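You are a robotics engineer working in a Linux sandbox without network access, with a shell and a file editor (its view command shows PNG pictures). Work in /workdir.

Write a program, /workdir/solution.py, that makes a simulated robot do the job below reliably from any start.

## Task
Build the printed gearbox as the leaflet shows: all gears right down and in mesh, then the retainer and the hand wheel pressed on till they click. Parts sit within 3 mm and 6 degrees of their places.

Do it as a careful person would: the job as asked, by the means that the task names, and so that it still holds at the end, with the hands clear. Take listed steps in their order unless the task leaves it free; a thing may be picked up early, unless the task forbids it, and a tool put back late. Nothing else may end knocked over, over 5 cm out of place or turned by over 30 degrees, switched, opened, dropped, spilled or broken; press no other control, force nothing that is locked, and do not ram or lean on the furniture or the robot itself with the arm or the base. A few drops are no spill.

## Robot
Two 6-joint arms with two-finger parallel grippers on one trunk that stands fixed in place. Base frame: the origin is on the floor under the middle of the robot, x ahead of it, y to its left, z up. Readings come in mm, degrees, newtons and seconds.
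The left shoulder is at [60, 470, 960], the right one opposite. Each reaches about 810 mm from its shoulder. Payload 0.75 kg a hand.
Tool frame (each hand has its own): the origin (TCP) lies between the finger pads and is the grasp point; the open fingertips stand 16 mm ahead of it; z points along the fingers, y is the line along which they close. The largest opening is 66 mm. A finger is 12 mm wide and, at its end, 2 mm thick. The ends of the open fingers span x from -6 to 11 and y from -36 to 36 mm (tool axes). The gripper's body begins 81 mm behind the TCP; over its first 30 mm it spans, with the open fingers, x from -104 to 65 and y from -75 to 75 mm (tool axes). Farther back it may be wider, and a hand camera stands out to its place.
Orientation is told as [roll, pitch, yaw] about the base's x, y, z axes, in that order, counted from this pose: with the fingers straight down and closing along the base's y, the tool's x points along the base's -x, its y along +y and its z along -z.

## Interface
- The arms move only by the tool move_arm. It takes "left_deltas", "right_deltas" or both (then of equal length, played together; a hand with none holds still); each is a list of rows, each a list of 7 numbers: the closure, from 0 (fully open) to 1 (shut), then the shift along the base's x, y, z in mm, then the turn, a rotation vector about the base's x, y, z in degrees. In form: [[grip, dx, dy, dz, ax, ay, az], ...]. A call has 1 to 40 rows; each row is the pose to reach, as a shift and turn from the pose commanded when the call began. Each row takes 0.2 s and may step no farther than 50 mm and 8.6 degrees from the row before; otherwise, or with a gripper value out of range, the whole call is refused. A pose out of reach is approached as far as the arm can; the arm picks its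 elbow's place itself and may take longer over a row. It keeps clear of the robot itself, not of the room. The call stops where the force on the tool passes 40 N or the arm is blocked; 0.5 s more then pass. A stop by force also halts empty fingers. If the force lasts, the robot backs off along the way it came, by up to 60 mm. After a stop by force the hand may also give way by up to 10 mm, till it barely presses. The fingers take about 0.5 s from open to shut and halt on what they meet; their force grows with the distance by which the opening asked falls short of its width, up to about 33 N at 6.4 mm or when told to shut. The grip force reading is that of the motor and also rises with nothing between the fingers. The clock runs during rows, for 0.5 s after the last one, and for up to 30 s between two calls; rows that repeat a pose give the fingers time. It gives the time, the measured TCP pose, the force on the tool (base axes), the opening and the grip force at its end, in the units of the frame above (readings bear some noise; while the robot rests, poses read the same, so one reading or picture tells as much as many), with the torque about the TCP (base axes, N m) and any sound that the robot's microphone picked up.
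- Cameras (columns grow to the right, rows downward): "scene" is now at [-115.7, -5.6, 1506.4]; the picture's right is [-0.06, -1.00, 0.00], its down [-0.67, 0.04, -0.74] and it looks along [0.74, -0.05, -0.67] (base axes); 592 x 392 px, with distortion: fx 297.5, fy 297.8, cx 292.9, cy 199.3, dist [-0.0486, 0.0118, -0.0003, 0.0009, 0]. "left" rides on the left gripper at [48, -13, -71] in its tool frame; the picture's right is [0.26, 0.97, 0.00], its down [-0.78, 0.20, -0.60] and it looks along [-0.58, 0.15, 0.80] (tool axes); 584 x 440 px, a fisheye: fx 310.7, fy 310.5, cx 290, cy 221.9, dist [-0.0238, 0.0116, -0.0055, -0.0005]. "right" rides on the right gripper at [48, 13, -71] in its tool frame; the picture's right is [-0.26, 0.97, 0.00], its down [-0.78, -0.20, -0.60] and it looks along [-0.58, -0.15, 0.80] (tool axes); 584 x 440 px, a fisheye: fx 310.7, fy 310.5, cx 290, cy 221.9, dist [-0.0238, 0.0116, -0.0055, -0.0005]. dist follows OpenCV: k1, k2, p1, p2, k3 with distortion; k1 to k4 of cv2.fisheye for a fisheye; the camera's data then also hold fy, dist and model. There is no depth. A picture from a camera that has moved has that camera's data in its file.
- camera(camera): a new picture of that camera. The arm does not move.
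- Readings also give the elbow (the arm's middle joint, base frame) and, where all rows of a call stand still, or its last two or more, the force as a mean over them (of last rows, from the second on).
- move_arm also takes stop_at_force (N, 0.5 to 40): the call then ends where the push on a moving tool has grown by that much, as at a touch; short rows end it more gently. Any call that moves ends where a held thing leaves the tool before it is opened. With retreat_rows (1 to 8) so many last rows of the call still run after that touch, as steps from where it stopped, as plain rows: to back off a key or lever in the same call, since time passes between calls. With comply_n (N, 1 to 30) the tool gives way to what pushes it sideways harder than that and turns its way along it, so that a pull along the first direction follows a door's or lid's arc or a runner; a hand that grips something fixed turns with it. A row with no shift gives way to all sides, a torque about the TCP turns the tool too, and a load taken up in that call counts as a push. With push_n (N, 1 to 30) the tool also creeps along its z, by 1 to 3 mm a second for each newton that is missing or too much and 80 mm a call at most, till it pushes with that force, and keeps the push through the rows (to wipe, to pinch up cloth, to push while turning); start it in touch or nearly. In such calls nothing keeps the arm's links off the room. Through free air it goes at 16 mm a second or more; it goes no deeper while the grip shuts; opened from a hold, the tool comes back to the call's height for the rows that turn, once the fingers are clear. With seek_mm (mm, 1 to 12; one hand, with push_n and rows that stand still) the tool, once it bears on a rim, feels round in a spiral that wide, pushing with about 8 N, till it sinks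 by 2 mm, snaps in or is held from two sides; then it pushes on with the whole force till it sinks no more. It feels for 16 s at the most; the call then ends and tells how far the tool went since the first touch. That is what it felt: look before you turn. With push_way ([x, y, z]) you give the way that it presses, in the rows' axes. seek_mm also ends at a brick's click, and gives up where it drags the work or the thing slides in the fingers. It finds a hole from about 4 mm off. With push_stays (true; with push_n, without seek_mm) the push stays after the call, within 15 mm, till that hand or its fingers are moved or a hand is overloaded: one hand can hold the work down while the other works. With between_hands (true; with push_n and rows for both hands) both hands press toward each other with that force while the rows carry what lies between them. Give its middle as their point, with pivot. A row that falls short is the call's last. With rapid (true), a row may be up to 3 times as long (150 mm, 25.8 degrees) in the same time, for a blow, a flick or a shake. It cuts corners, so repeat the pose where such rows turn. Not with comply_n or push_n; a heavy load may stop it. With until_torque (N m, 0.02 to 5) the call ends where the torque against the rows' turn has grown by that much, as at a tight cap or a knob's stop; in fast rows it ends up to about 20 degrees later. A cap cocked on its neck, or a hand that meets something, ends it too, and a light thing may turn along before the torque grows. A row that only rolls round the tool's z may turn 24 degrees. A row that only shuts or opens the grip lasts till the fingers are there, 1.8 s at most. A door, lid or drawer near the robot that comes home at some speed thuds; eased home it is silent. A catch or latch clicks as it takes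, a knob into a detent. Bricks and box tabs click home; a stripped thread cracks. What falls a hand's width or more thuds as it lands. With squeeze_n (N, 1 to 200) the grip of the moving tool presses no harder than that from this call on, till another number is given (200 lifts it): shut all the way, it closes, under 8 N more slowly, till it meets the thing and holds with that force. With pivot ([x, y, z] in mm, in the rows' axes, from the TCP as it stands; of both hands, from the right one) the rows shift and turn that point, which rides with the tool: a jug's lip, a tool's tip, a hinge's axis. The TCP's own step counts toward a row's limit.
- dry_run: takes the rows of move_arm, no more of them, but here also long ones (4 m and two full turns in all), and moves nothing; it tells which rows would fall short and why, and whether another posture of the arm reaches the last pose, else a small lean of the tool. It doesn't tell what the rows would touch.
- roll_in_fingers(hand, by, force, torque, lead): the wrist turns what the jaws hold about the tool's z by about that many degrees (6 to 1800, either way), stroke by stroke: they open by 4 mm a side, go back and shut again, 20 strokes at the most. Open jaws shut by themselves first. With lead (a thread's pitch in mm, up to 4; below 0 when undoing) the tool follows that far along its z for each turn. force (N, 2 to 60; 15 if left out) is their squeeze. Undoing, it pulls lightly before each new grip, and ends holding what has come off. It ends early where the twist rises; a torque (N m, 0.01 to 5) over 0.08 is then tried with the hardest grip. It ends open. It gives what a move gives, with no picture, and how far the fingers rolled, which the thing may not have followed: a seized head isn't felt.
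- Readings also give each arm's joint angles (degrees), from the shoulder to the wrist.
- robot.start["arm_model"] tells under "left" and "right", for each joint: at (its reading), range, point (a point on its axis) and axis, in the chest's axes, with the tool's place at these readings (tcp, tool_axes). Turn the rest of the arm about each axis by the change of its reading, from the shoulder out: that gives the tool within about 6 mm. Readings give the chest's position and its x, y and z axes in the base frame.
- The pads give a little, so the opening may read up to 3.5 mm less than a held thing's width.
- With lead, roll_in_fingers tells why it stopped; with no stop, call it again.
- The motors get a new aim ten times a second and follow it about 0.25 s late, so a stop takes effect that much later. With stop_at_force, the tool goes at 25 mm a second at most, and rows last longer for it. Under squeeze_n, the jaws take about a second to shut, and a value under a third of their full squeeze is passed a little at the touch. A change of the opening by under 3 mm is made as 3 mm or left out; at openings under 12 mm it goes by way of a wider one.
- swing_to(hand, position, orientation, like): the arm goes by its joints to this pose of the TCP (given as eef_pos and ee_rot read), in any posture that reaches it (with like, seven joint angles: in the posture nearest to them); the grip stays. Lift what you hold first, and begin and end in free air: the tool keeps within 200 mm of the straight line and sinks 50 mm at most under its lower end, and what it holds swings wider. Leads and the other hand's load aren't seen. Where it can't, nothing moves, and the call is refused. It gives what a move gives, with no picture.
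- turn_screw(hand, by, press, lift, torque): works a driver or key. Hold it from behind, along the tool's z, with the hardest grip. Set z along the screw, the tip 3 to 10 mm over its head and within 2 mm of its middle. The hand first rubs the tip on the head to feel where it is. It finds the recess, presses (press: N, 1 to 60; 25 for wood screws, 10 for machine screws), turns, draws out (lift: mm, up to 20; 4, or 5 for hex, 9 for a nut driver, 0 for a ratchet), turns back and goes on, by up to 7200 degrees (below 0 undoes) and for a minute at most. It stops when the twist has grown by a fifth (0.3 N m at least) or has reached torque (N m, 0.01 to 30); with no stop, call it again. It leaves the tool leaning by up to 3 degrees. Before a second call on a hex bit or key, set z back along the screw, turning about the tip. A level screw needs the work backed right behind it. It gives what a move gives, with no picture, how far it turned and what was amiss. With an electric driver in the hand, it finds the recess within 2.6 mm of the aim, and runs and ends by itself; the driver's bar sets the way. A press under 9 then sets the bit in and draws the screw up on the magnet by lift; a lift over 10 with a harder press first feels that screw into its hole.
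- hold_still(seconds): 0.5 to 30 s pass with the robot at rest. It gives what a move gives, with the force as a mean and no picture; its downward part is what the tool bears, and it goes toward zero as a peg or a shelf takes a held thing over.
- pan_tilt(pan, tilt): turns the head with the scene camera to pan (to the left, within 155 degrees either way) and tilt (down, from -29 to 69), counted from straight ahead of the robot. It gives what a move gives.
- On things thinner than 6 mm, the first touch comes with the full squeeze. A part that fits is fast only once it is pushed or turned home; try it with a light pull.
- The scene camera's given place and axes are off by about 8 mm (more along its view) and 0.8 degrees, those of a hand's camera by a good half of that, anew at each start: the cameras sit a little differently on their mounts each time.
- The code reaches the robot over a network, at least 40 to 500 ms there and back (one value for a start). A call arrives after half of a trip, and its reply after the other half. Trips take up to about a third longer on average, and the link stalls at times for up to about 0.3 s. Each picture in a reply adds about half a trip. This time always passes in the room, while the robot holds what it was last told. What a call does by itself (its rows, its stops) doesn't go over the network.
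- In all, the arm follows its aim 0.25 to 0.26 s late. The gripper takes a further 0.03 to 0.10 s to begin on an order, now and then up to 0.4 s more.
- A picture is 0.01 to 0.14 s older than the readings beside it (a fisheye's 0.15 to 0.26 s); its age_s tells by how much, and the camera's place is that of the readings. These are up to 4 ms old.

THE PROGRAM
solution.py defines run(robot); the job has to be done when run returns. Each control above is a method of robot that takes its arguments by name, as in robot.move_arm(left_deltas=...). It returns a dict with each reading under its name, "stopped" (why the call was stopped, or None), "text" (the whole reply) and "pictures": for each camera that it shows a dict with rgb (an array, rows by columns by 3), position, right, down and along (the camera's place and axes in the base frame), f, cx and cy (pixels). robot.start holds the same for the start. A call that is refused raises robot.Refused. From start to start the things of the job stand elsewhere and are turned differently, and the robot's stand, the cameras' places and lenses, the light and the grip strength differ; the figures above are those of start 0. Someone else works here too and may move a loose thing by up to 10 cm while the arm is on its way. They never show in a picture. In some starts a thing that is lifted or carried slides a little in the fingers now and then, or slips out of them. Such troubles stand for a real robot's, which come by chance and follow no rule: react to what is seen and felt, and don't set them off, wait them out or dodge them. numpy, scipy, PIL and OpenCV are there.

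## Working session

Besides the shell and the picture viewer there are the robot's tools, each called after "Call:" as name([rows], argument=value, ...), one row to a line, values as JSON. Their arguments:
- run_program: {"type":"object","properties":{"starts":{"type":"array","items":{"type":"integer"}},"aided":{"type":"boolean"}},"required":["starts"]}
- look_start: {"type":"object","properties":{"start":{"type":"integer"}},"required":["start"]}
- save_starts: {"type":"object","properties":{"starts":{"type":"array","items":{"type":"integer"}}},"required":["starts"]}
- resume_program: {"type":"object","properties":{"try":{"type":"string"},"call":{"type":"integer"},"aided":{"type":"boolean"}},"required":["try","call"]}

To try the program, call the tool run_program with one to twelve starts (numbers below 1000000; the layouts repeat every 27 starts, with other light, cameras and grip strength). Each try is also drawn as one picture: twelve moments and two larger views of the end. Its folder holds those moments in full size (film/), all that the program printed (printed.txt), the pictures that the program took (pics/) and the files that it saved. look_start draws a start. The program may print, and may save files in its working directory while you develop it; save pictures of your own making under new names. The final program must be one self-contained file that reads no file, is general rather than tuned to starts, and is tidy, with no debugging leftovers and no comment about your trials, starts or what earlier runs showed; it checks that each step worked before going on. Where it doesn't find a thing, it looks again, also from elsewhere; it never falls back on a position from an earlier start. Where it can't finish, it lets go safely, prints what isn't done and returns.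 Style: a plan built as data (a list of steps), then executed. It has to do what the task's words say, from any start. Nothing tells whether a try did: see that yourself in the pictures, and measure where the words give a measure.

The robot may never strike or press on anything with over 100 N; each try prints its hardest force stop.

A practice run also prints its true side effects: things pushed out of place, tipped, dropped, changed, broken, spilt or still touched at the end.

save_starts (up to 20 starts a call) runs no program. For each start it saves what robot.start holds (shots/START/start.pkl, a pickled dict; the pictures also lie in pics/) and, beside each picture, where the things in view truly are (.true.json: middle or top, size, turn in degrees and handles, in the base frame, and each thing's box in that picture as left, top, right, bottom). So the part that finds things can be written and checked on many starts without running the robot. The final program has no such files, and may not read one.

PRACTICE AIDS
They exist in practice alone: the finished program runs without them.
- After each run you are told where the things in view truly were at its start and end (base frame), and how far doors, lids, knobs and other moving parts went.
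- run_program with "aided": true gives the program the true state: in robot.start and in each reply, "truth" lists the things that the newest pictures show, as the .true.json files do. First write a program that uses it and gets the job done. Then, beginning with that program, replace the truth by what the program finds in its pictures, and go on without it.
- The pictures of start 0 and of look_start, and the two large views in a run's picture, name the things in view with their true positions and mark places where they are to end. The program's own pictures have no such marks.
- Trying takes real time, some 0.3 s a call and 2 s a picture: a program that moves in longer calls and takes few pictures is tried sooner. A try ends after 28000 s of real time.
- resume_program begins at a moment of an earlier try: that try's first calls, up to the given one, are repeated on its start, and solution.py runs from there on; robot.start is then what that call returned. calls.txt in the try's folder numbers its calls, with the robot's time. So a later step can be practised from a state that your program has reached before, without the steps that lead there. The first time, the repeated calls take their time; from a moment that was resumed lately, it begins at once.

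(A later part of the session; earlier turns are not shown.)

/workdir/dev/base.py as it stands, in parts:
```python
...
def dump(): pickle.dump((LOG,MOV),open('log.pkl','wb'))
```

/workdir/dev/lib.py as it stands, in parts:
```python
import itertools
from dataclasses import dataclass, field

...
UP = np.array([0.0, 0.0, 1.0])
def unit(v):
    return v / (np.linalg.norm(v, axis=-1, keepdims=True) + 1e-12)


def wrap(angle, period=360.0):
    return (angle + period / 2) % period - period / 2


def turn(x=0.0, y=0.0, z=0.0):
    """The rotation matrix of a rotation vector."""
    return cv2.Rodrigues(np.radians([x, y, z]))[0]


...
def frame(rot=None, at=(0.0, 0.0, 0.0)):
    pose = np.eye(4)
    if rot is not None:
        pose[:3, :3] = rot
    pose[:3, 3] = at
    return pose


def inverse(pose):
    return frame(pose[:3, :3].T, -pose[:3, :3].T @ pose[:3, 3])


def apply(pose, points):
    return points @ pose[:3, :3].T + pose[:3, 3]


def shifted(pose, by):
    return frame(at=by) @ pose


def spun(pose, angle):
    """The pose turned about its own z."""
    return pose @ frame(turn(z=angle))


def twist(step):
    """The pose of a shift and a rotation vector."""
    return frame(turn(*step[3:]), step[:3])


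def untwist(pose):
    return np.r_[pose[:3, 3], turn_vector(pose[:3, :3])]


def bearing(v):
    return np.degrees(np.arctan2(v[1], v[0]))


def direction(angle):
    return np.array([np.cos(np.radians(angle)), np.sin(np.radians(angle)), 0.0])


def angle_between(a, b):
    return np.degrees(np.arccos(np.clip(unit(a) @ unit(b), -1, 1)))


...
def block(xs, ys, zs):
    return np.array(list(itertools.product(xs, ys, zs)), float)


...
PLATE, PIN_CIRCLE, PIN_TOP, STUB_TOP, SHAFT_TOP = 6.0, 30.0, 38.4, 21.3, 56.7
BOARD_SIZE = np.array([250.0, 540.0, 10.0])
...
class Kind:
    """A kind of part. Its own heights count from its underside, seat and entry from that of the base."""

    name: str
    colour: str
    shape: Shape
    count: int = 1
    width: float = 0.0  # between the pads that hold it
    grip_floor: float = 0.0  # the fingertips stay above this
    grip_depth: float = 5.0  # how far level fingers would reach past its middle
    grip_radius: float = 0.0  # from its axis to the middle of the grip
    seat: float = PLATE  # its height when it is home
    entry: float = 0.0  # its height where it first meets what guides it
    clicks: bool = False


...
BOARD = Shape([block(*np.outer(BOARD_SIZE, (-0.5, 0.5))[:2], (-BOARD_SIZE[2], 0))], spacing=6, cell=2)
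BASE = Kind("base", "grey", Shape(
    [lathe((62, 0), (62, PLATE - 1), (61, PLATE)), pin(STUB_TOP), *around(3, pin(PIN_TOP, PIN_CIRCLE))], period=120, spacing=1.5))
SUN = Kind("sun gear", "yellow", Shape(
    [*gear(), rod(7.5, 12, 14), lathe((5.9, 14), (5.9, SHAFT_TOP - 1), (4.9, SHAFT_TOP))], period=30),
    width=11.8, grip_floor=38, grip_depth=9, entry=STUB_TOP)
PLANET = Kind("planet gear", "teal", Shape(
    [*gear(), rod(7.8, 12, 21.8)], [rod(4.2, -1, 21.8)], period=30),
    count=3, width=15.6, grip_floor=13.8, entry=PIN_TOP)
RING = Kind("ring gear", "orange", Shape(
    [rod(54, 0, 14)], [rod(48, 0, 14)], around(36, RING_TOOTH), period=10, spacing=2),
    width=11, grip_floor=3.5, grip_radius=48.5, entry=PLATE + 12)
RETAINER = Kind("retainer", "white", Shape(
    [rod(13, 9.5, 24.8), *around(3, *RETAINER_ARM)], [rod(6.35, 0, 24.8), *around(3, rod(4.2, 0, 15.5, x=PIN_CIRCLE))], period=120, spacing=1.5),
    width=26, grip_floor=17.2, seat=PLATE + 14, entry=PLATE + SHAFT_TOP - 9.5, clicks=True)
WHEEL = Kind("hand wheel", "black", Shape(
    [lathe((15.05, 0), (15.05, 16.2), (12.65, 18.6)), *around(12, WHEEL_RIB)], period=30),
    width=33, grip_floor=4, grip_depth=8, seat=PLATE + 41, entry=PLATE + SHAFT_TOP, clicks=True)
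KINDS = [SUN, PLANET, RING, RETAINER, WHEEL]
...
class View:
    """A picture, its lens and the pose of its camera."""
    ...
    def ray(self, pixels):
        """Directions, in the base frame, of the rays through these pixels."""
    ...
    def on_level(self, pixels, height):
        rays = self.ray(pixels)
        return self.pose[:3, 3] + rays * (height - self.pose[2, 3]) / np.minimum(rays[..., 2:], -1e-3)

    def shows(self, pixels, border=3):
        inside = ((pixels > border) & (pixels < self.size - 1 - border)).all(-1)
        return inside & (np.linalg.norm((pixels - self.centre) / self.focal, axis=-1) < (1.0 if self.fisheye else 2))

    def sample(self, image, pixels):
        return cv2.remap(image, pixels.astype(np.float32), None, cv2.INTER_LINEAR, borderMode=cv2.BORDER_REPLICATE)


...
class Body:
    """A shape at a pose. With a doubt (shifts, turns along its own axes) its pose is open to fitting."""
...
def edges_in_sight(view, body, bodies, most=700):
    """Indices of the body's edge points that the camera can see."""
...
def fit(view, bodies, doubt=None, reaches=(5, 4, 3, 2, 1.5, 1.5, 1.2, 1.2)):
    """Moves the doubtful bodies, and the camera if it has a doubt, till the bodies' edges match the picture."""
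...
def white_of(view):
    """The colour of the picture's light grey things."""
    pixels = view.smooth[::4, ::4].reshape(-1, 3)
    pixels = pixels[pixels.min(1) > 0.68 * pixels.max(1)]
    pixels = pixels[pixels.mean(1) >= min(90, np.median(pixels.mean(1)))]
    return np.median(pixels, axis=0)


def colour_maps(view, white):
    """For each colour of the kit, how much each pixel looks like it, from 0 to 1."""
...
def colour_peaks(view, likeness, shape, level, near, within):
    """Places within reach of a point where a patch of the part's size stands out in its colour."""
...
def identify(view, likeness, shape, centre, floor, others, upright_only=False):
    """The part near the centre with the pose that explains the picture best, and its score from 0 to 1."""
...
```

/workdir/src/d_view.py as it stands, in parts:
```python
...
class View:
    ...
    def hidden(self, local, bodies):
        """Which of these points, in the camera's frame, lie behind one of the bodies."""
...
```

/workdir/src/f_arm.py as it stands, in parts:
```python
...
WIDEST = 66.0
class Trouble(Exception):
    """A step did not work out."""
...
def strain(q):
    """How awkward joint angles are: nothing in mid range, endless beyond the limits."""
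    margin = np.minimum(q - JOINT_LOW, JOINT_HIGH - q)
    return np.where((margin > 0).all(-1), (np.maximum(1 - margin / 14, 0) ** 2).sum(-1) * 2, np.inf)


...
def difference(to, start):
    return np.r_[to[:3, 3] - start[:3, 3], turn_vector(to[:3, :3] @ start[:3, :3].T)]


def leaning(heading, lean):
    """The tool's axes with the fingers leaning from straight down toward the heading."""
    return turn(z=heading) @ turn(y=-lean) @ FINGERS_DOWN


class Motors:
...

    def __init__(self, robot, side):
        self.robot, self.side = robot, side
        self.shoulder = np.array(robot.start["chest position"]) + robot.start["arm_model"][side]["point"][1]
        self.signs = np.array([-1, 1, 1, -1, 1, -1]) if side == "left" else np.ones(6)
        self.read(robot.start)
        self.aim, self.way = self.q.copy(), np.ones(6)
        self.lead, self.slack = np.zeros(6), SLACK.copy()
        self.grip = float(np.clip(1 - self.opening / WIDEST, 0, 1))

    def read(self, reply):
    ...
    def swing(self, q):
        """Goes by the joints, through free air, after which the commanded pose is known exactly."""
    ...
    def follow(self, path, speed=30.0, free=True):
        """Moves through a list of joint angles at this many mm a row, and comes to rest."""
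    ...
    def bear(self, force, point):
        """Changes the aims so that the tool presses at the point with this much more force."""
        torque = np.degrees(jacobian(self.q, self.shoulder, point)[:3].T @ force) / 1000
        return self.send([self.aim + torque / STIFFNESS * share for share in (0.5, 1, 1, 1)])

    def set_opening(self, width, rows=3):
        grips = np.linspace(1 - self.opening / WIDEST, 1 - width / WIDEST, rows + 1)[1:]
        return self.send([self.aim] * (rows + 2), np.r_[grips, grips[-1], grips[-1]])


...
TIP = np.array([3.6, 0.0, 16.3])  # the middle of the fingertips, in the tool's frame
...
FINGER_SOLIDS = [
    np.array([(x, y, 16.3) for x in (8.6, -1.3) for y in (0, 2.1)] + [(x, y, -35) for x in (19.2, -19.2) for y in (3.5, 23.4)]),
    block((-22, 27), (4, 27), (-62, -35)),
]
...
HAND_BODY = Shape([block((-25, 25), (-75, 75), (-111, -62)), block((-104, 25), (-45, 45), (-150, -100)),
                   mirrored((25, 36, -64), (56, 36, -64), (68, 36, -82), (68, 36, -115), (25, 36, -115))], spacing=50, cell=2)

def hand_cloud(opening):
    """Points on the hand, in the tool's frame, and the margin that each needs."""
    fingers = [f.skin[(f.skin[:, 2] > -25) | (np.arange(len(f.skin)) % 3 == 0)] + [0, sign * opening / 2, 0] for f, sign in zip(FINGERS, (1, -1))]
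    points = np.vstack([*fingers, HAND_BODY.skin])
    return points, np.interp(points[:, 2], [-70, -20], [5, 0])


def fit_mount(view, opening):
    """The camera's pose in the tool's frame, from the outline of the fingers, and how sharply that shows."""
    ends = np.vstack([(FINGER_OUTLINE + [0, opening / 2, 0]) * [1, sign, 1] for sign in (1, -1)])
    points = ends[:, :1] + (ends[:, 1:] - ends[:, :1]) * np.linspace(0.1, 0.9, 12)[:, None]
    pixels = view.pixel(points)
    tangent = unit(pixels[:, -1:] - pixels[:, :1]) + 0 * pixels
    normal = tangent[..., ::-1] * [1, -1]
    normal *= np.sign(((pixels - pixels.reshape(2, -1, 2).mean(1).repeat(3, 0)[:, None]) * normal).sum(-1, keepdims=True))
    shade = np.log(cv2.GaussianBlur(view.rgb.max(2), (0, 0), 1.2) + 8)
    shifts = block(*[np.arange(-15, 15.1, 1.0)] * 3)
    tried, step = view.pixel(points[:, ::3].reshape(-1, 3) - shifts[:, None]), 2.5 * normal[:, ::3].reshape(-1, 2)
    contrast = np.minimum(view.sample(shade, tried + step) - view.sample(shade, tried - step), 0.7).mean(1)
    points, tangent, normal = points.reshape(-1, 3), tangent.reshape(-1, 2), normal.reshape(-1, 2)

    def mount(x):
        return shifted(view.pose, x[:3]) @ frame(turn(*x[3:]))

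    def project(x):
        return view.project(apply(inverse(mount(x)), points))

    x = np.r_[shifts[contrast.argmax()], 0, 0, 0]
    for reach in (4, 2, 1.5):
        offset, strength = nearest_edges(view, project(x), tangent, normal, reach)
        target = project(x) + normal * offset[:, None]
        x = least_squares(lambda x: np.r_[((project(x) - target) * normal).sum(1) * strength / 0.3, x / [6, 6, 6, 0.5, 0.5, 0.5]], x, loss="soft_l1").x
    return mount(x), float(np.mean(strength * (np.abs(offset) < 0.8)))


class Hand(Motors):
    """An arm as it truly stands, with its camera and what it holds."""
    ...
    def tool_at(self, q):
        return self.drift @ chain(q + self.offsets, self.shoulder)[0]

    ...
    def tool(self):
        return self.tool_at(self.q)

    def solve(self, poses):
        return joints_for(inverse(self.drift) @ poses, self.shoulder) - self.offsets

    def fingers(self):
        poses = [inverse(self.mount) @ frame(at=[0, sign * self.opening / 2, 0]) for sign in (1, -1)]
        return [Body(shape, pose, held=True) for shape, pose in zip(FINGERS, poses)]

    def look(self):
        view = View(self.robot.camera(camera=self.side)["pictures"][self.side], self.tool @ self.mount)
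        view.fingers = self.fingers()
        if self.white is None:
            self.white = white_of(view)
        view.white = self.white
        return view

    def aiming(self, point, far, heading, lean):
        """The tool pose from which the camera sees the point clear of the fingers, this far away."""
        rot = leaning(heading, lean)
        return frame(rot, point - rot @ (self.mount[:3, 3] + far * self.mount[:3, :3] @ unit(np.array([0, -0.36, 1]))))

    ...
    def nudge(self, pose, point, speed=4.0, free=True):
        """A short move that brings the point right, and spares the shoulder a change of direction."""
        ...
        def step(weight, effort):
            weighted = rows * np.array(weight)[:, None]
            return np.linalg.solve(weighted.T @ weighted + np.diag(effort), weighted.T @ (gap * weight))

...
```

```bash
cd /workdir; python - <<'E'
s=open('src/c_kit.py').read()
s=s.replace("    entry: float = 0.0  # its height where it first meets what guides it\n","    entries: tuple = ()  # its heights where, on the way down, it meets something that it has to fit\n")
s=s.replace("seat and entry from","seat and entries from")
s=s.replace("entry=STUB_TOP)","entries=(STUB_TOP,))").replace("entry=PIN_TOP)","entries=(PIN_TOP, PLATE + 12))").replace("entry=PLATE + 12)","entries=(PLATE + 12,))").replace("entry=PLATE + SHAFT_TOP - 9.5,","entries=(PLATE + SHAFT_TOP - 9.5, PIN_TOP - 9.8),").replace("entry=PLATE + SHAFT_TOP,","entries=(PLATE + SHAFT_TOP,),")
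open('src/c_kit.py','w').write(s)
E
cat > src/g_bench.py <<'E'
# ---------------------------------------------------------------- the bench


@dataclass(eq=False)
class Part(Body):
    kind: Kind = None
    seat: np.ndarray = None  # where it has been put home
    score: float = 0.0
    far: float = np.inf  # from how far away it was last measured

    @property
    def middle(self):
        return apply(self.pose, self.shape.middle)


def tilt_of(pose):
    return angle_between(pose[:3, 2], UP)


def yaw_of(pose):
    return bearing(swing(pose[:3, 2], UP) @ pose[:3, 0])


def colour_share(view, likeness, body, others=()):
    """The share of the body in sight that has its colour, and the share of it that is in sight."""
    local = apply(body.local(view), body.shape.skin[:: len(body.shape.skin) // 400 + 1])
    pixels = view.project(local)
    free = view.shows(pixels) & ~view.hidden(local, [*view.fingers, *others])
    return (float(view.sample(likeness, pixels[free][None]).mean()) if free.any() else 0.0), float(free.mean())


class Bench:
    """What is known of the base, the board and the parts."""

    def __init__(self, base_pose):
        self.base = Body(BASE.shape, base_pose)
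        self.board = Body(BOARD, base_pose)
        self.parts = []

    def loose(self, kind=None):
        return [p for p in self.parts if p.seat is None and kind in (None, p.kind)]

    def placed(self, kind=None):
        return [p for p in self.parts if p.seat is not None and kind in (None, p.kind)]

    def floor(self, points, margin=0.0):
        on_board = (np.abs(apply(inverse(self.board.pose), points)[..., :2]) < BOARD_SIZE[:2] / 2 + margin).all(-1)
        return self.board.pose[2, 3] - BOARD_SIZE[2] * ~on_board

    def support(self, point):
        on_base = np.linalg.norm((point - self.base.pose[:3, 3])[:2]) < 58
        return self.base.pose[2, 3] + PLATE if on_base else self.floor(point)

    def seats(self, kind):
        """The free places of a kind, the farthest from the robot first."""
        spots = [PIN_CIRCLE * direction(120 * k) for k in range(3)] if kind is PLANET else [np.zeros(3)]
        spots = [apply(self.base.pose, spot + UP * kind.seat) for spot in spots]
        return sorted((s for s in spots if all(np.linalg.norm(s - p.seat) > 10 for p in self.placed(kind))), key=lambda s: -s[0])

    def phase(self, kind):
        """The yaw, up to its symmetry, at which a part fits in with the others; None if any will do."""
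        yaw = yaw_of(self.base.pose)
        if kind is PLANET:
            return 2 * yaw + 15 - yaw_of(self.placed(SUN)[0].pose)
        if kind is RING:
            teeth = [direction(36 * (yaw + 5 + wrap(yaw_of(p.pose) - yaw, 30) / 3)) for p in self.placed(PLANET)]
            return bearing(np.sum(teeth, axis=0)) / 36
        return yaw if kind is RETAINER else None

    def likeness(self, view):
        """The colour maps of a picture, less the fingers, the placed parts and all that lies beyond the work."""
        pixels = np.stack(np.meshgrid(*[np.arange(1.5, n, 4) for n in view.size]), -1).reshape(-1, 2)
        spot = apply(inverse(self.board.pose), view.on_level(pixels, self.board.pose[2, 3] + 25))
        rays = view.ray(pixels) @ view.pose[:3, :3] * 1500
        off = (spot[:, 0] > 170) | (spot[:, 0] < -340) | (np.abs(spot[:, 1]) > 400) | view.hidden(rays, view.fingers)
        grid = (-1, len(np.arange(1.5, view.size[0], 4)))

        def spread(mask):
            return cv2.resize(cv2.dilate(mask.reshape(grid).astype(np.float32), np.ones((2, 2))), view.size)

        maps, usable = colour_maps(view, view.white), 1 - spread(off)
        return {kind: maps[kind.colour] * usable * (1 - spread(view.hidden(rays, self.placed(kind)))) for kind in KINDS}

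    def survey(self, view, kinds=KINDS, busy=None):
        """Brings the loose parts of these kinds up to date with a picture."""
        maps, eye = self.likeness(view), view.pose[:3, 3]
        for kind in kinds:
            known = [p for p in self.loose(kind) if p is not busy]
            room = kind.count - len(self.placed(kind)) - (busy is not None and busy.kind is kind)
            found = []
            for peak in colour_peaks(view, maps[kind], kind.shape, self.board.pose[2, 3], self.board.pose[:3, 3], 420)[: 2 * room + 1 if room else 0]:
                far = np.linalg.norm(peak - eye)
                same = next((p for p in known if np.linalg.norm((p.middle - peak)[:2]) < 30), None)
                if far > 480 or any(np.linalg.norm((p.middle - peak)[:2]) < 22 for p in found):
                    continue
                if same and same.far < 0.85 * far and colour_share(view, maps[kind], same)[0] > 0.6:
                    continue
                others = [Body(p.shape, p.pose, used=False) for p in [self.base, *self.parts] if getattr(p, "kind", None) is not kind]
                body, score = identify(view, maps[kind], kind.shape, peak, self.support, others)
                if score > 0.5 and all(np.linalg.norm(p.pose[:3, 3] - body.pose[:3, 3]) > 20 for p in found):
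                    found.append(Part(kind.shape, body.pose, kind=kind, score=score, far=far))
            for part in known:
                share, in_sight = colour_share(view, maps[kind], part, [p for p in self.parts if p.kind is not kind])
                gone = in_sight > 0.6 and share < 0.25 and np.linalg.norm(part.middle - eye) < 480
                if not gone and all(np.linalg.norm(p.middle - part.middle) > 22 for p in found):
                    part.score *= 0.98
                    found.append(part)
            found.sort(key=lambda p: -p.score)
            self.parts = [p for p in self.parts if p not in known] + found[:room]


class Room:
    """What a hand and its load have to keep clear of."""

    AMPLE = 14.0

    def __init__(self, bench, skip=None):
        self.bench = bench
        points = np.vstack([apply(b.pose, b.shape.skin) for b in [bench.base, *bench.parts] if b is not skip])
        self.tree, self.top = cKDTree(points), points[:, 2].max()

    def over_floor(self, points):
        """Height over the board or table; beside and behind the board, taller things are allowed for."""
        x, y, z = np.moveaxis(apply(inverse(self.bench.board.pose), points), -1, 0)
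        beyond = np.minimum(np.maximum(310 - np.abs(y), z - 125), np.maximum(165 + 0.15 * z - x, z - 260))
        return np.minimum(points[..., 2] - self.bench.floor(points, 2) + 1.5, beyond)

    def gap(self, pose, cloud):
        points, margins = apply(pose, cloud[0]), cloud[1]
        low = points[:, 2] < self.top + self.AMPLE
        things = self.tree.query(points[low], distance_upper_bound=self.AMPLE + 5)[0] - margins[low]
        return min((self.over_floor(points) - margins).min(), things.min(initial=self.AMPLE))


# ---------------------------------------------------------------- planning a move

HEADINGS = np.arange(0, 360, 5.0)
LEANS = np.arange(-85, 86, 5.0)


@dataclass(eq=False)
class Move:
    """How a hand takes a part and where it lets go of it."""

    cost: float
    hand: Hand
    part: Part
    hold: np.ndarray  # the part's pose in the tool's frame
    opening: float
    goal: np.ndarray
    home: bool  # else the part is only set down, to be taken anew

    @property
    def grasp(self):
        return self.part.pose @ inverse(self.hold)


@functools.cache
def grasps(kind):
    """Tool poses in the part's frame, by heading and by style (lean and side), and each style's lean."""
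    styles = [(lean, side) for lean in LEANS for side in ((1, -1) if kind.grip_radius else (0,))]
    poses = []
    for lean, side in styles:
        slope = np.sin(np.radians(lean))
        tip = np.array([kind.grip_depth * slope * min(1, 45 / max(abs(lean), 1)), side * kind.grip_radius, kind.grip_floor + 5 * abs(slope)])
        poses.append(frame(leaning(0, lean), tip - leaning(0, lean) @ TIP))
    return np.array([frame(turn(z=h)) @ np.array(poses) for h in HEADINGS]), np.array([lean for lean, _ in styles])


def before(grasp):
    """Where a hand waits and looks before it goes in to this grasp."""
    result = grasp.copy()
    closing = grasp[..., :3, 1]
    result[..., :3, 3] += 26 * unit(UP - closing * closing[..., 2:]) - 18 * grasp[..., :3, 2]
    return result


def crowding(gap, least):
    return np.inf if gap < least else 1.5 * max(0.0, 1 - (gap - least) / 7) ** 2


def release_height(room, tool, kind):
    """How far short of its place a part has to be let go for the fingers to stay clear, and their gap there."""
    cloud = hand_cloud(kind.width + 5)
    for drop in (0, 4, 8, 12, 16, 20) if kind is PLANET else (0,):
        gap = min(room.gap(shifted(tool, UP * (drop + rise)), cloud) for rise in (0, 12, 28))
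        if gap > 2:
            break
    return drop, gap


class Planner:
    """Chooses the hand, the grasp and, where one grasp won't do, a spot to set the part down."""

    HULL = np.vstack([HAND_BODY.corners, FINGER_SOLIDS[0][:4]])

    def __init__(self, bench, hands):
        self.bench, self.hands = bench, hands

    def reach_costs(self, hand, room, tools, others):
        costs = np.maximum(strain(hand.solve(tools)), strain(hand.solve(others)))
        corners = tools[..., None, :3, 3] + self.HULL @ np.swapaxes(tools[..., :3, :3], -1, -2)
        return np.where(room.over_floor(corners).min(-1) > 2, costs, np.inf)

    def best(self, hand, part, spot, home, limit=np.inf):
        """The best move of this part to this spot with one grasp, if there is one that costs less than the limit."""
        kind, room = part.kind, Room(self.bench, part)
        poses, leans = grasps(kind)
        phase = self.bench.phase(kind) if home else None
        picks, places = spun(part.pose, -(phase or 0)) @ poses, frame(at=spot) @ poses
        rise = UP * (kind.entries[0] - kind.seat + 12 if home else 25)
        pick_cost = self.reach_costs(hand, room, picks, before(picks)) + 3 * picks[..., 2, 1] ** 2
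        pick_cost += np.minimum(np.abs(hand.solve(before(picks)) - hand.q).max(-1), 40) / 100
        place_cost = self.reach_costs(hand, room, places, shifted(places, rise))
        place_cost += ((np.abs(leans) - 33) / 30) ** 2 + np.where(leans >= 15, 0, np.inf if home else 0.5)
        index = np.arange(len(HEADINGS))
        turns = (index[None] - index[:, None]) * 5
        pair_cost = np.where(turns % (5 if phase is None else kind.shape.period) == 0, np.abs(wrap(turns)) / 400, np.inf)
        openings, tested = {}, set()
        while True:
            total = pick_cost[:, None] + place_cost[None] + pair_cost[..., None]
            k, h, style = np.unravel_index(total.argmin(), total.shape)
            if not total[k, h, style] < limit:
                return None
            if (k, style) not in openings:
                cost, openings[k, style] = self.pick_crowding(room, part, picks[k, style])
                pick_cost[k, style] += cost
            elif (h, style) not in tested:
                drop, gap = release_height(room, places[h, style], kind)
                place_cost[h, style] += crowding(gap, 2) + drop / 10 if home or not drop else np.inf
                tested.add((h, style))
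            else:
                hold = inverse(picks[k, style]) @ part.pose
                return Move(total[k, h, style], hand, part, hold, openings[k, style], places[h, style] @ hold, home)

    @staticmethod
    def pick_crowding(room, part, tool):
        options = []
        for spare, cost in ((22, 0), (14, 0.3), (8, 0.9)):
            cloud = hand_cloud(part.kind.width + spare)
            own = (part.shape.tree.query(apply(inverse(part.pose) @ tool, cloud[0]), distance_upper_bound=8)[0] - cloud[1]).min()
            gap = min(room.gap(tool, cloud), room.gap(before(tool), cloud)) if own > 0.8 else 0
            options.append((cost + crowding(gap, 2.5), part.kind.width + spare))
            if options[-1][0] < cost + 0.3:
                break
        return min(options)

    def direct(self, parts, seat, limit=np.inf):
        best = None
        for hand, part in itertools.product(self.hands, parts):
            best = self.best(hand, part, seat, True, best.cost if best else limit) or best
        return best

    def free_spots(self, part):
        """Level spots with room all round for a part, the nearest to the base first."""
        bench, radius = self.bench, np.linalg.norm(part.shape.skin[:, :2], axis=1).max()
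        spots = apply(bench.board.pose, block(np.arange(-250, 100, 25.0), np.arange(-225, 226, 25.0), [0]))
        spots[:, 2] = bench.floor(spots)
        level = bench.floor(spots, radius + 10) == bench.floor(spots, -radius - 6)
        things = cKDTree(Room(bench, part).tree.data[:, :2])
        spots = spots[level & (things.query(spots[:, :2])[0] > radius + 22)]
        return spots[np.argsort(np.linalg.norm(spots - bench.base.pose[:3, 3], axis=1))]

    def by_way_of(self, part, seat, limit=np.inf):
        """The best move of a part to a spot from which one more grasp takes it home."""
        best, good = None, 0
        for spot in self.free_spots(part):
            for hand in self.hands:
                move = self.best(hand, part, spot, False, best.cost if best else limit)
                if move:
                    start, part.pose = part.pose, move.goal
                    onward = self.direct([part], seat, (best.cost if best else limit) - move.cost)
                    part.pose = start
                    if onward:
                        move.cost += onward.cost
                        best = move
            good += best is not None
            if good > 25:
                break
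        return best

    def choose(self, kind, parts):
        seat = self.bench.seats(kind)[0]
        best = self.direct(parts, seat)
        if best is None or best.cost > 5:
            for part in parts:
                best = self.by_way_of(part, seat, best.cost - 2 * best.home if best else np.inf) or best
        return best


E
python - <<'E'
s=open('/workdir/src/a_geom.py').read()
s=s.replace("import itertools\nfrom dataclasses import dataclass, field","import functools\nimport itertools\nfrom dataclasses import dataclass")
open('/workdir/src/a_geom.py','w').write(s)
s=open('/workdir/src/f_arm.py').read()
s=s.replace("def hand_cloud(opening):","@functools.cache\ndef hand_cloud(opening):")
open('/workdir/src/f_arm.py','w').write(s)
E
cat > src/h_job.py <<'E'
# ---------------------------------------------------------------- the work

PARK = {side: frame(leaning(-25 * sign, 15), [390, 340 * sign, 1000]) for side, sign in (("left", 1), ("right", -1))}
FIRST_LOOKS = [(330, 0, 15), (250, 35, 25), (230, -30, 25), (215, 0, 38)]  # distance, heading off the arm's line, lean


def find_base(view, near, within, levels):
    """The base's pose, as far as this picture tells it."""
    likeness, best, best_score = colour_maps(view, view.white)[BASE.colour], None, 0.5
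    for level in levels:
        for peak in colour_peaks(view, likeness, BASE.shape, level, near, within)[:3]:
            body, score = identify(view, likeness, BASE.shape, peak, lambda _: level, [], upright_only=True)
            if score > best_score:
                best, best_score = body, score
    return best


def calibrate(hands, sightings, base_pose):
    """Finds the joints' offsets and the base's pose from sightings (hand, joint readings, base in the camera's frame)."""
    mounts = [hand.mount for hand in hands]
    doubt = np.r_[30, 30, 30, 10, np.tile([0.4, 0.7, 0.7, 2, 2, 2, 0.4, 0.4, 0.4, 0.4, 0.4, 0.4], len(hands))]

    def unpack(x):
        for hand, mount, own in zip(hands, mounts, x[4:].reshape(-1, 12)):
            hand.offsets, hand.mount = own[:6], twist(own[6:]) @ mount
        return frame(turn(z=yaw_of(base_pose) + x[3]), base_pose[:3, 3] + x[:3])

    def misses(x):
        base = unpack(x)
        gaps = np.array([difference(hand.tool_at(q) @ hand.mount @ seen, base) for hand, q, seen in sightings])
        gaps[:, 5] = wrap(gaps[:, 5], 120)
        return np.r_[(gaps / [0.8, 0.8, 0.8, 0.3, 0.3, 0.3]).ravel(), x / doubt]

    return unpack(least_squares(misses, np.zeros(len(doubt)), loss="soft_l1", f_scale=2, x_scale=doubt).x)


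class Job:
    def __init__(self, robot):
        self.robot = robot
        self.hands = [Hand(robot, side) for side in ("left", "right")]
        self.bench = self.planner = None

    # getting about

    def travel(self, hand, goal):
        """Takes the hand to a pose by the lowest way that is clear."""
        for other in self.hands:
            if other is not hand and np.linalg.norm(other.tool[:3, 3] - PARK[other.side][:3, 3]) > 40:
                self.carry(other, PARK[other.side])
        self.carry(hand, goal)

    def carry(self, hand, goal):
        hand.drift = np.eye(4)
        room, start = Room(self.bench, hand.part), hand.tool
        points, margins = hand_cloud(round(hand.opening))
        if hand.part:
            load = apply(hand.hold, hand.part.shape.skin[::3])
            points, margins = np.vstack([points, load]), np.r_[margins, np.zeros(len(load))]
        low, high = sorted([start[2, 3], goal[2, 3]])
        for level in [None, *np.arange(low + 15, high, 25), *(high + np.array([0, 12, 25, 40, 60, 85, 120]))]:
            ups, downs = [[shifted(p, UP * (z - p[2, 3])) for z in np.linspace(p[2, 3], max(level or 0, p[2, 3]), 4)] for p in (start, goal)]
            path = hand.solve(np.array(ups + downs[::-1]))
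            path[:4] += hand.q - path[0]
            steps = int(np.linalg.norm(ups[-1][:3, 3] - downs[-1][:3, 3]) / 12 + np.abs(path[3] - path[4]).max() / 5) + 2
            across = (hand.tool_at(q) for q in np.linspace(path[3], path[4], steps))
            if path[:, 2].min() > 16 and all(room.gap(pose, (points, margins)) > 9 for pose in across):
                keep = np.abs(np.diff(path, axis=0)).max(1) > 1e-3
                if keep.any() and not hand.follow(list(path[1:][keep]), 28):
                    raise Trouble(f"the {hand.side} arm met something on its way")
                return
        raise Trouble(f"no clear way for the {hand.side} arm")

    def viewpoint(self, hand, point, far, heading, lean, height):
        """The reachable pose nearest to the wish from which the hand sees a point, its fingertips this high over it."""
        options = []
        for turned, leaned, farther in itertools.product((0, -15, 15, -30, 30), (0, -10, 10, 20), (0, 25, 50, 90)):
            pose = hand.aiming(point, far + farther, bearing(point - hand.shoulder) + heading + turned, lean + leaned)
            if apply(pose, TIP)[2] > point[2] + height:
                options.append((strain(hand.solve(pose)) + abs(turned) / 30 + abs(leaned) / 20 + farther / 60, len(options), pose))
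        if not options or min(options)[0] == np.inf:
            raise Trouble(f"the {hand.side} hand can't get a view")
        return min(options)[2]

    # looking

    def get_bearings(self):
        """Finds the base, learns how the arms and their cameras truly stand, and notes where the parts are."""
        for hand in self.hands:
            hand.set_opening(WIDEST)
            hand.swing(hand.solve(PARK[hand.side]))
        self.bench = Bench(self.spot_base())
        self.planner = Planner(self.bench, self.hands)
        sightings, views = [], []
        for hand in self.hands:
            own = []
            for far, heading, lean in FIRST_LOOKS:
                self.travel(hand, self.viewpoint(hand, self.bench.base.pose[:3, 3], far, heading * hand.outward, lean, 105))
                own.append((hand, hand.q, hand.look()))
            mounts = []
            for _, q, view in own:
                view.pose = hand.mount
                mounts.append(fit_mount(view, hand.opening))
            good = [untwist(inverse(hand.mount) @ m) for m, sharp in mounts if sharp > 0.85 * max(s for _, s in mounts)]
            hand.mount = hand.mount @ twist(np.median(good, axis=0))
            for _, q, view in own:
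                view.pose, view.fingers = hand.tool_at(q) @ hand.mount, hand.fingers()
                base = find_base(view, self.bench.base.pose[:3, 3], 70, [self.bench.base.pose[2, 3]])
                if base:
                    base.doubt = (10, 10, 10, 5, 5, 5)
                    fit(view, [base])
                    base.pose = spun(base.pose, wrap(yaw_of(base.pose), 120) - yaw_of(base.pose))
                    sightings.append((hand, q, base.local(view)))
            views += own
            if sum(s[0] is hand for s in sightings) < 2:
                raise Trouble(f"the {hand.side} hand doesn't see the base")
        hand, q, seen = sightings[0]
        self.bench.base.pose = self.bench.board.pose = calibrate(self.hands, sightings, hand.tool_at(q) @ hand.mount @ seen)
        for hand, q, view in views:
            view.pose, view.fingers = hand.tool_at(q) @ hand.mount, hand.fingers()
            self.anchor(view)
        for _, _, view in views[:: len(FIRST_LOOKS)]:
            self.bench.board.doubt = (6, 6, 0.01, 0.01, 0.01, 1)
            fit(view, [self.bench.board], None, (8, 6, 4, 3, 2))
        for _, _, view in views:
            self.bench.survey(view)

    def spot_base(self):
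        for tilt in (None, 45, 55, 35):
            if tilt:
                self.robot.pan_tilt(pan=0, tilt=tilt)
            view = View(self.robot.camera(camera="scene")["pictures"]["scene"])
            view.white = white_of(view)
            base = find_base(view, np.array([500.0, 0, 0]), 300, (720, 750, 780))
            if base:
                return frame(at=base.pose[:3, 3])
        raise Trouble("the base is not to be seen")

    def anchor(self, view, load=None):
        """Corrects the camera's pose by the base and the placed parts; tells whether they showed well enough."""
        guess, placed = view.pose, self.bench.placed()
        for part in placed:
            part.doubt = (0.1, 0.1, 0.3, 0.1, 0.1, 3)
        fixed = [self.bench.base, *placed]
        poses = [b.pose for b in fixed]
        shades = [Body(load.shape, load.pose, held=True, used=False)] if load else []
        for reaches in ((6, 5, 4, 3, 2, 1.5, 1.2, 1.2), (14, 12, 10, 8, 6, 4, 3, 2, 1.5, 1.2)):
            fit(view, fixed + shades, (3, 3, 3, 0.6, 0.6, 0.6), reaches)
            seen = sum(b.seen for b in fixed)
            if seen > 80 and sum(b.match * b.seen for b in fixed) / seen > 0.33:
                for part, pose in zip(placed, poses[1:]):
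                    part.pose = frame(turn(z=yaw_of(part.pose)), pose[:3, 3])
                return True
            view.pose = guess
            for body, pose in zip(fixed, poses):
                body.pose = pose
        return False

    def search(self, kind):
        """Looks over the board and the table before it till the parts of this kind are all found."""
        for (x, y), lean in itertools.product(((-20, 150), (-20, -150), (-140, 120), (-140, -120), (0, 0), (-60, 260), (-60, -260)), (20,)):
            if len(self.bench.loose(kind)) + len(self.bench.placed(kind)) == kind.count:
                return
            point = apply(self.bench.board.pose, np.array([x, y, 0.0]))
            hand = min(self.hands, key=lambda h: np.linalg.norm(point - h.shoulder))
            hand.set_opening(WIDEST)
            self.travel(hand, self.viewpoint(hand, point, 260, 0, lean, 130))
            self.bench.survey(hand.look())

    def weigh_up(self, hand, view, thorough):
        """Measures how the part sits in the fingers."""
        part, start = hand.part, inverse(hand.mount) @ hand.hold
        likeness = colour_maps(view, view.white)[part.kind.colour]
        pivots = [inverse(hand.mount) @ frame(at=TIP) @ frame(turn(y=a)) @ frame(at=-TIP) @ hand.hold for a in (0, -9, 9, -20, 20)]
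        spins = (0, -10, 10) if part.shape.period == 30 else (0, -3.3, 3.3)
        tried = []
        for guesses, reaches in (([start], (4, 3, 2, 1.5, 1.2, 1.2)), ([spun(p, s) for p in pivots for s in spins], (10, 8, 6, 4, 3, 2, 1.5, 1.2))):
            for guess in guesses:
                tried.append(Body(part.shape, guess, (3, 3, 3, 5, 5, 5), held=True))
                fit(view, [tried[-1]], None, reaches)
            best = max(tried, key=lambda b: b.match)
            if not thorough and best.match > 0.85 * part.score:
                break
        if hand.opening < part.kind.width - 7 or colour_share(view, likeness, best)[0] < 0.45 or best.match < 0.2:
            raise Trouble(f"the {part.kind.name} is not in the fingers")
        hand.hold, part.score = hand.mount @ best.pose, best.match
        return best

    def sight(self, hand, thorough=False):
        """One picture of the held part over the base; gives the part's pose."""
        view = hand.look()
        if self.anchor(view, self.weigh_up(hand, view, thorough)):
            hand.drift = view.pose @ inverse(hand.tool @ hand.mount) @ hand.drift
        hand.part.pose = hand.tool @ hand.hold
        return hand.part.pose

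    # handling

    def approach(self, kind):
        """Plans the next move, and brings the hand before its part with the part freshly measured."""
        fresh = None
        for _ in range(7):
            if not self.bench.loose(kind):
                self.search(kind)
            move = self.planner.choose(kind, [fresh] if fresh else self.bench.loose(kind))
            if move is None and fresh:
                move = self.planner.choose(kind, self.bench.loose(kind))
            if move is None:
                raise Trouble(f"no way to take the {kind.name}")
            hand, wait = move.hand, before(move.grasp)
            gap = difference(wait, hand.tool)
            if move.part is fresh and np.linalg.norm(gap[:3]) < 30 and np.linalg.norm(gap[3:]) < 25:
                return move
            if hand.opening < move.opening - 1:
                hand.set_opening(move.opening)
            self.travel(hand, wait)
            expected = move.part.middle
            move.part.far = np.inf
            self.bench.survey(hand.look(), [kind])
            fresh = next((p for p in self.bench.loose(kind) if p.far < 220 and np.linalg.norm(p.middle - expected) < 25), None)
            if fresh is None:
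                self.bench.parts = [p for p in self.bench.parts if p is not move.part]
                self.search(kind)
        raise Trouble(f"the {kind.name} doesn't stay where it is seen")

    def take(self, move):
        hand, part = move.hand, move.part
        hand.set_opening(move.opening)
        hand.move(before(move.grasp), 20)
        hand.move(move.grasp, 12)
        for _ in range(4):
            view, start = hand.look(), part.pose
            part.doubt = (3, 3, 3, *[0.5 if tilt_of(start) < 4 else 4] * 2, 4)
            fit(view, [part], None, (8, 6, 4, 3, 2, 1.5, 1.2))
            if part.match < 0.2 or colour_share(view, colour_maps(view, view.white)[part.kind.colour], part)[0] < 0.5:
                hand.move(before(hand.tool))
                raise Trouble(f"the {part.kind.name} is not between the fingers")
            miss = (apply(inverse(hand.tool) @ move.grasp, TIP) - TIP) @ hand.tool[:3, :3].T
            if np.abs(miss).max() < 1.1:
                break
            hand.nudge(move.grasp, apply(hand.tool, TIP))
        hand.hold = inverse(hand.tool) @ part.pose
        hand.hold[1, 3] -= apply(hand.hold, apply(inverse(move.hold), TIP))[1]
        hand.set_opening(max(part.kind.width - 8, 0), 6)
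        hand.part = part
        hand.move(shifted(hand.tool, UP * 22), 8)
        self.weigh_up(hand, hand.look(), True)

    def goal_for(self, move):
        """The held part's pose at its place: upright, in phase, and with the tool headed as planned."""
        hand, kind = move.hand, move.part.kind
        yaw = bearing((move.goal @ inverse(move.hold))[:3, 1]) - bearing(inverse(hand.hold)[:3, 1])
        phase = self.bench.phase(kind) if move.home else None
        return frame(turn(z=yaw if phase is None else yaw + wrap(phase - yaw, kind.shape.period)), move.goal[:3, 3])

    def steer(self, move, height, speed=4.0, free=True):
        """Moves the held part to this height over its place."""
        hand = move.hand
        hand.nudge(shifted(self.goal_for(move), UP * height) @ inverse(hand.hold), (hand.tool @ hand.hold)[:3, 3], speed, free)

    def miss(self, move):
        return difference(self.sight(move.hand), self.goal_for(move))

    def thread(self, move):
        """Lowers the part over its place, lining it up before each thing that it has to fit."""
        hand, kind = move.hand, move.part.kind
        levels = [entry - kind.seat for entry in kind.entries]
        self.travel(hand, shifted(self.goal_for(move), UP * (levels[0] + 12)) @ inverse(hand.hold))
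        miss = self.miss(move)
        drop, _ = release_height(Room(self.bench, move.part), self.goal_for(move) @ inverse(hand.hold), kind)
        for level in [level for level in levels if level > drop + 3]:
            for attempt in range(6):
                for height in (4, 3.5, 3, 3, 3):
                    self.steer(move, level + height, free=level == levels[0])
                    miss = self.miss(move)
                    if np.linalg.norm(miss[:2]) < 0.7 and np.linalg.norm(miss[3:]) < 1.5:
                        break
                self.steer(move, level - 4.5, 2, False)
                miss = self.miss(move)
                if miss[2] < level - 2:
                    break
            else:
                raise Trouble(f"the {kind.name} doesn't go on")
        self.steer(move, drop, free=False)
        return self.miss(move)

    def press(self, hand, point):
        """Presses straight down, harder and harder, till it clicks; tells whether it did."""
        rest, aim, clicked = hand.force.copy(), hand.aim.copy(), False
        for force in (6, 11, 16, 21, 26, 30, 33):
            moved = hand.bear(np.clip(hand.force - rest * 0 - UP * force, -8, 8) * [0.7, 0.7, 1], point)
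            clicked = "click" in hand.reply["text"]
            if clicked or not moved:
                break
        hand.bear(hand.force * 0.8, point)
        return clicked

    def let_go(self, hand):
        part, hand.part = hand.part, None
        hand.set_opening(part.kind.width + 5)
        hand.move(shifted(hand.tool, UP * 45), 12)

    def install(self, kind):
        for _ in range(6):
            move = self.approach(kind)
            hand, part = move.hand, move.part
            self.take(move)
            if move.home:
                self.thread(move)
                if kind.clicks:
                    self.press(hand, part.pose[:3, 3])
                    self.miss(move)
                part.pose, part.seat = self.goal_for(move), move.goal[:3, 3]
                self.let_go(hand)
                self.anchor(hand.look())
                return
            self.travel(hand, shifted(self.goal_for(move), UP * 22) @ inverse(hand.hold))
            self.weigh_up(hand, hand.look(), False)
            self.steer(move, -1, free=False)
            part.pose, part.far = self.goal_for(move), np.inf
            self.let_go(hand)

    def park(self):
        for hand in self.hands:
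            self.carry(hand, PARK[hand.side])


PLAN = [
    ("find the base and the parts", Job.get_bearings, ()),
    ("sun gear onto the centre pin", Job.install, (SUN,)),
    ("first planet gear onto a tall pin", Job.install, (PLANET,)),
    ("second planet gear onto a tall pin", Job.install, (PLANET,)),
    ("third planet gear onto a tall pin", Job.install, (PLANET,)),
    ("ring gear round the planets", Job.install, (RING,)),
    ("retainer pressed on till it clicks", Job.install, (RETAINER,)),
    ("hand wheel pressed on till it clicks", Job.install, (WHEEL,)),
    ("hands clear", Job.park, ()),
]


def run(robot):
    job = Job(robot)
    for number, (_, action, arguments) in enumerate(PLAN):
        try:
            action(job, *arguments)
        except (Trouble, robot.Refused) as trouble:
            print(f"Stopped: {trouble}. Not done: {'; '.join(step[0] for step in PLAN[number:])}.")
            return
    print("The gearbox is built.")
E
cat > dev/trace.py <<'E'


# ======== development tracing
import pickle, time, traceback, os
np.set_printoptions(suppress=True, linewidth=220, precision=1)
_LOG = open('trace.txt', 'w'); _N = [0]; _JOB = [None]; _T0 = time.time(); _PICS = [0]; _CALLS = [0]; _STATES = []
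def _log(*a):
    print(f'[{_CALLS[0]} {time.time()-_T0:.0f}s]', *a, file=_LOG, flush=True)
def _draw(view, bodies, name):
    im = cv2.resize((((view.rgb[..., ::-1] / 255) ** 0.75) * 255).astype(np.uint8), None, fx=2, fy=2, interpolation=cv2.INTER_CUBIC)
    for b in bodies:
        i = edges_in_sight(view, b, bodies, 3000)
        for u, v in view.project(apply(b.local(view), b.shape.point[i])): im[int(2*v+1), int(2*u+1)] = (255, 0, 255) if b.held else (0, 0, 255)
    cv2.imwrite(f'ov_{_CALLS[0]:03d}_{name}.jpg', im[:640, 200:1000], [cv2.IMWRITE_JPEG_QUALITY, 92])
def _wrap(cls, name, after=None, before_=None):
    f = getattr(cls, name)
    def g(*a, **k):
        if before_: before_(*a, **k)
        try: r = f(*a, **k)
        except Trouble as e:
            _log('TROUBLE in', name, e); raise
        if after: after(r, *a, **k)
        return r
    setattr(cls, name, g)
def _pp(p): return f'{p.kind.name[:6]} {p.pose[:3,3]} tilt {tilt_of(p.pose):.0f} yaw {yaw_of(p.pose):.0f} s{p.score:.2f} d{p.far:.0f}'
_VIEW = [None]; _LASTQ = [None]
def _look(r, h): _VIEW[0] = r; _STATES.append((_CALLS[0], h.side, r.pose.copy(), h.mount.copy(), h.opening, h.white, None if h.part is None else (h.part.kind.name, h.hold.copy()), _JOB[0].bench.base.pose.copy(), _JOB[0].bench.board.pose.copy(), [(p.kind.name, p.pose.copy(), p.seat) for p in _JOB[0].bench.parts]))
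_wrap(Hand, 'look', _look)
_wrap(Job, '__init__', lambda r, j, rb: _JOB.__setitem__(0, j))
def _bear(r, j):
    _log('base', j.bench.base.pose[:3, 3], round(yaw_of(j.bench.base.pose), 2), 'board', j.bench.board.pose[:3, 3], *[(h.side, h.offsets, h.mount[:3, 3]) for h in j.hands])
    for p in j.bench.parts: _log('  ', _pp(p))
_wrap(Job, 'get_bearings', _bear)
_wrap(Job, 'spot_base', lambda r, j: _log('spot', r[:3, 3]))
def _hl(t): return f'hd {bearing(t[:3,1])-90:.0f} ln {angle_between(t[:3,2],-UP):.0f}'
_wrap(Planner, 'choose', lambda m, *a: _log('plan', m and f'{m.hand.side} {_pp(m.part)} cost {m.cost:.1f} pick {_hl(m.grasp)} open {m.opening:.0f} -> {"home" if m.home else "spot"} {m.goal[:3,3]} {_hl(m.goal@inverse(m.hold))} q {m.hand.solve(m.goal@inverse(m.hold)).round()}'))
def _weigh(r, j, h, view, th):
    if th: _log('held', h.part.kind.name, f'm{r.match:.2f}', 'open', h.opening, 'change', untwist(inverse(_LASTQ[0]) @ h.hold), 'tip in part', apply(inverse(h.hold), TIP)); _draw(view, [r], 'held')
_wrap(Job, 'weigh_up', _weigh, lambda j, h, v, t: _LASTQ.__setitem__(0, h.hold.copy()))
def _miss(r, j, m):
    h = m.hand; b = j.bench
    _log('  miss', r, f'm{h.part.score:.2f} b{b.base.match:.2f}/{b.base.seen}', *[f'{p.match:.2f}' for p in b.placed()], 'F', h.force, 'slip', untwist(inverse(_LASTQ[0]) @ h.hold))
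    _draw(_VIEW[0], [b.base, *b.placed(), Body(h.part.shape, inverse(h.mount) @ h.hold, held=True)], 'miss')
_wrap(Job, 'miss', _miss)
_wrap(Job, 'steer', None, lambda j, m, h, *a, **k: _log(f' steer {h:.1f}'))
_wrap(Job, 'take'); _wrap(Job, 'approach'); _wrap(Job, 'carry')
_wrap(Hand, 'bear', lambda r, h, f, p: _log('  bear', f, '->', h.force, h.tool[:3, 3]))
_wrap(Job, 'search', None, lambda j, k: _log('search', k.name))
class _Robot:
    def __init__(s, r): s.r = r; s.start = r.start; s.Refused = r.Refused
    def __getattr__(s, n):
        def f(**k):
            _CALLS[0] += 1
            o = getattr(s.r, n)(**k)
            extra = [l for l in o['text'].split('\n') if not l.startswith(('t:', 'left_', 'right_', 'chest', 'head', 'left joints', 'right joints', 'stops so far'))]
            if n != 'camera' and extra: _log('SAID', extra)
            return o
        return f
_run = run
def run(robot):
    try: _run(_Robot(robot))
    except Exception: traceback.print_exc(file=_LOG); traceback.print_exc()
    pickle.dump(_STATES, open('states.pkl', 'wb')); _LOG.flush()
E
cat > mk.sh <<'E'
#!/bin/sh
cd /workdir; cat src/[a-z]_*.py > dev/lib.py; cp dev/lib.py solution.py; [ "$1" = final ] || cat dev/trace.py >> solution.py
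E
chmod +x mk.sh; ./mk.sh; cat > dev/t18.py <<'E'
import sys; sys.path.insert(0,'/workdir/dev')
from lib import *
import pickle,time,json
np.set_printoptions(suppress=True,linewidth=200,precision=1)
for s in range(0,40,3):
    st=pickle.load(open(f'shots/{s}/start.pkl','rb')); v=View(st['pictures']['scene']); v.white=white_of(v); t=time.time()
    b=find_base(v,np.array([500.,0,0]),300,(720,750,780))
    T=[t for t in json.load(open(f'shots/{s}/pics/000_scene.true.json'))['things'] if t['name']=='gearbox base'][0]['centre']
    print(s,b and (b.pose[:3,3]-T+[0,0,21],round(b.match,2)),round(time.time()-t,1))
E
OMP_NUM_THREADS=1 python dev/t18.py
```

```text
0 (array([  3.1, -16.3,  -2.9]), 0.77) 0.5
3 (array([ 0.3, -9.3, -4.3]), 0.77) 0.8
6 (array([-10.3,  -3.9,  24.6]), 0.75) 0.7
9 (array([-12.9, -15.8,  -2.1]), 0.81) 0.7
12 (array([10.1, 11.5, -0.8]), 0.76) 0.5
15 (array([12.3, -6.1, -2.6]), 0.76) 0.6
18 (array([ 0.2, -3.9, 28. ]), 0.76) 0.8
21 (array([-5.4,  6.1, 24.4]), 0.75) 0.6
24 (array([ 5.7, -1.4, -4.8]), 0.77) 0.8
27 (array([  5.9, -23.2,   0.1]), 0.76) 0.6
30 (array([ -6.2,  17.6, -29.2]), 0.76) 0.8
33 (array([-5.7, -0.5, 27.8]), 0.77) 0.6
36 (array([ 2.1, -0.3, -0.3]), 0.75) 0.7
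39 (array([11.4,  2.2, -0.3]), 0.74) 0.5
```

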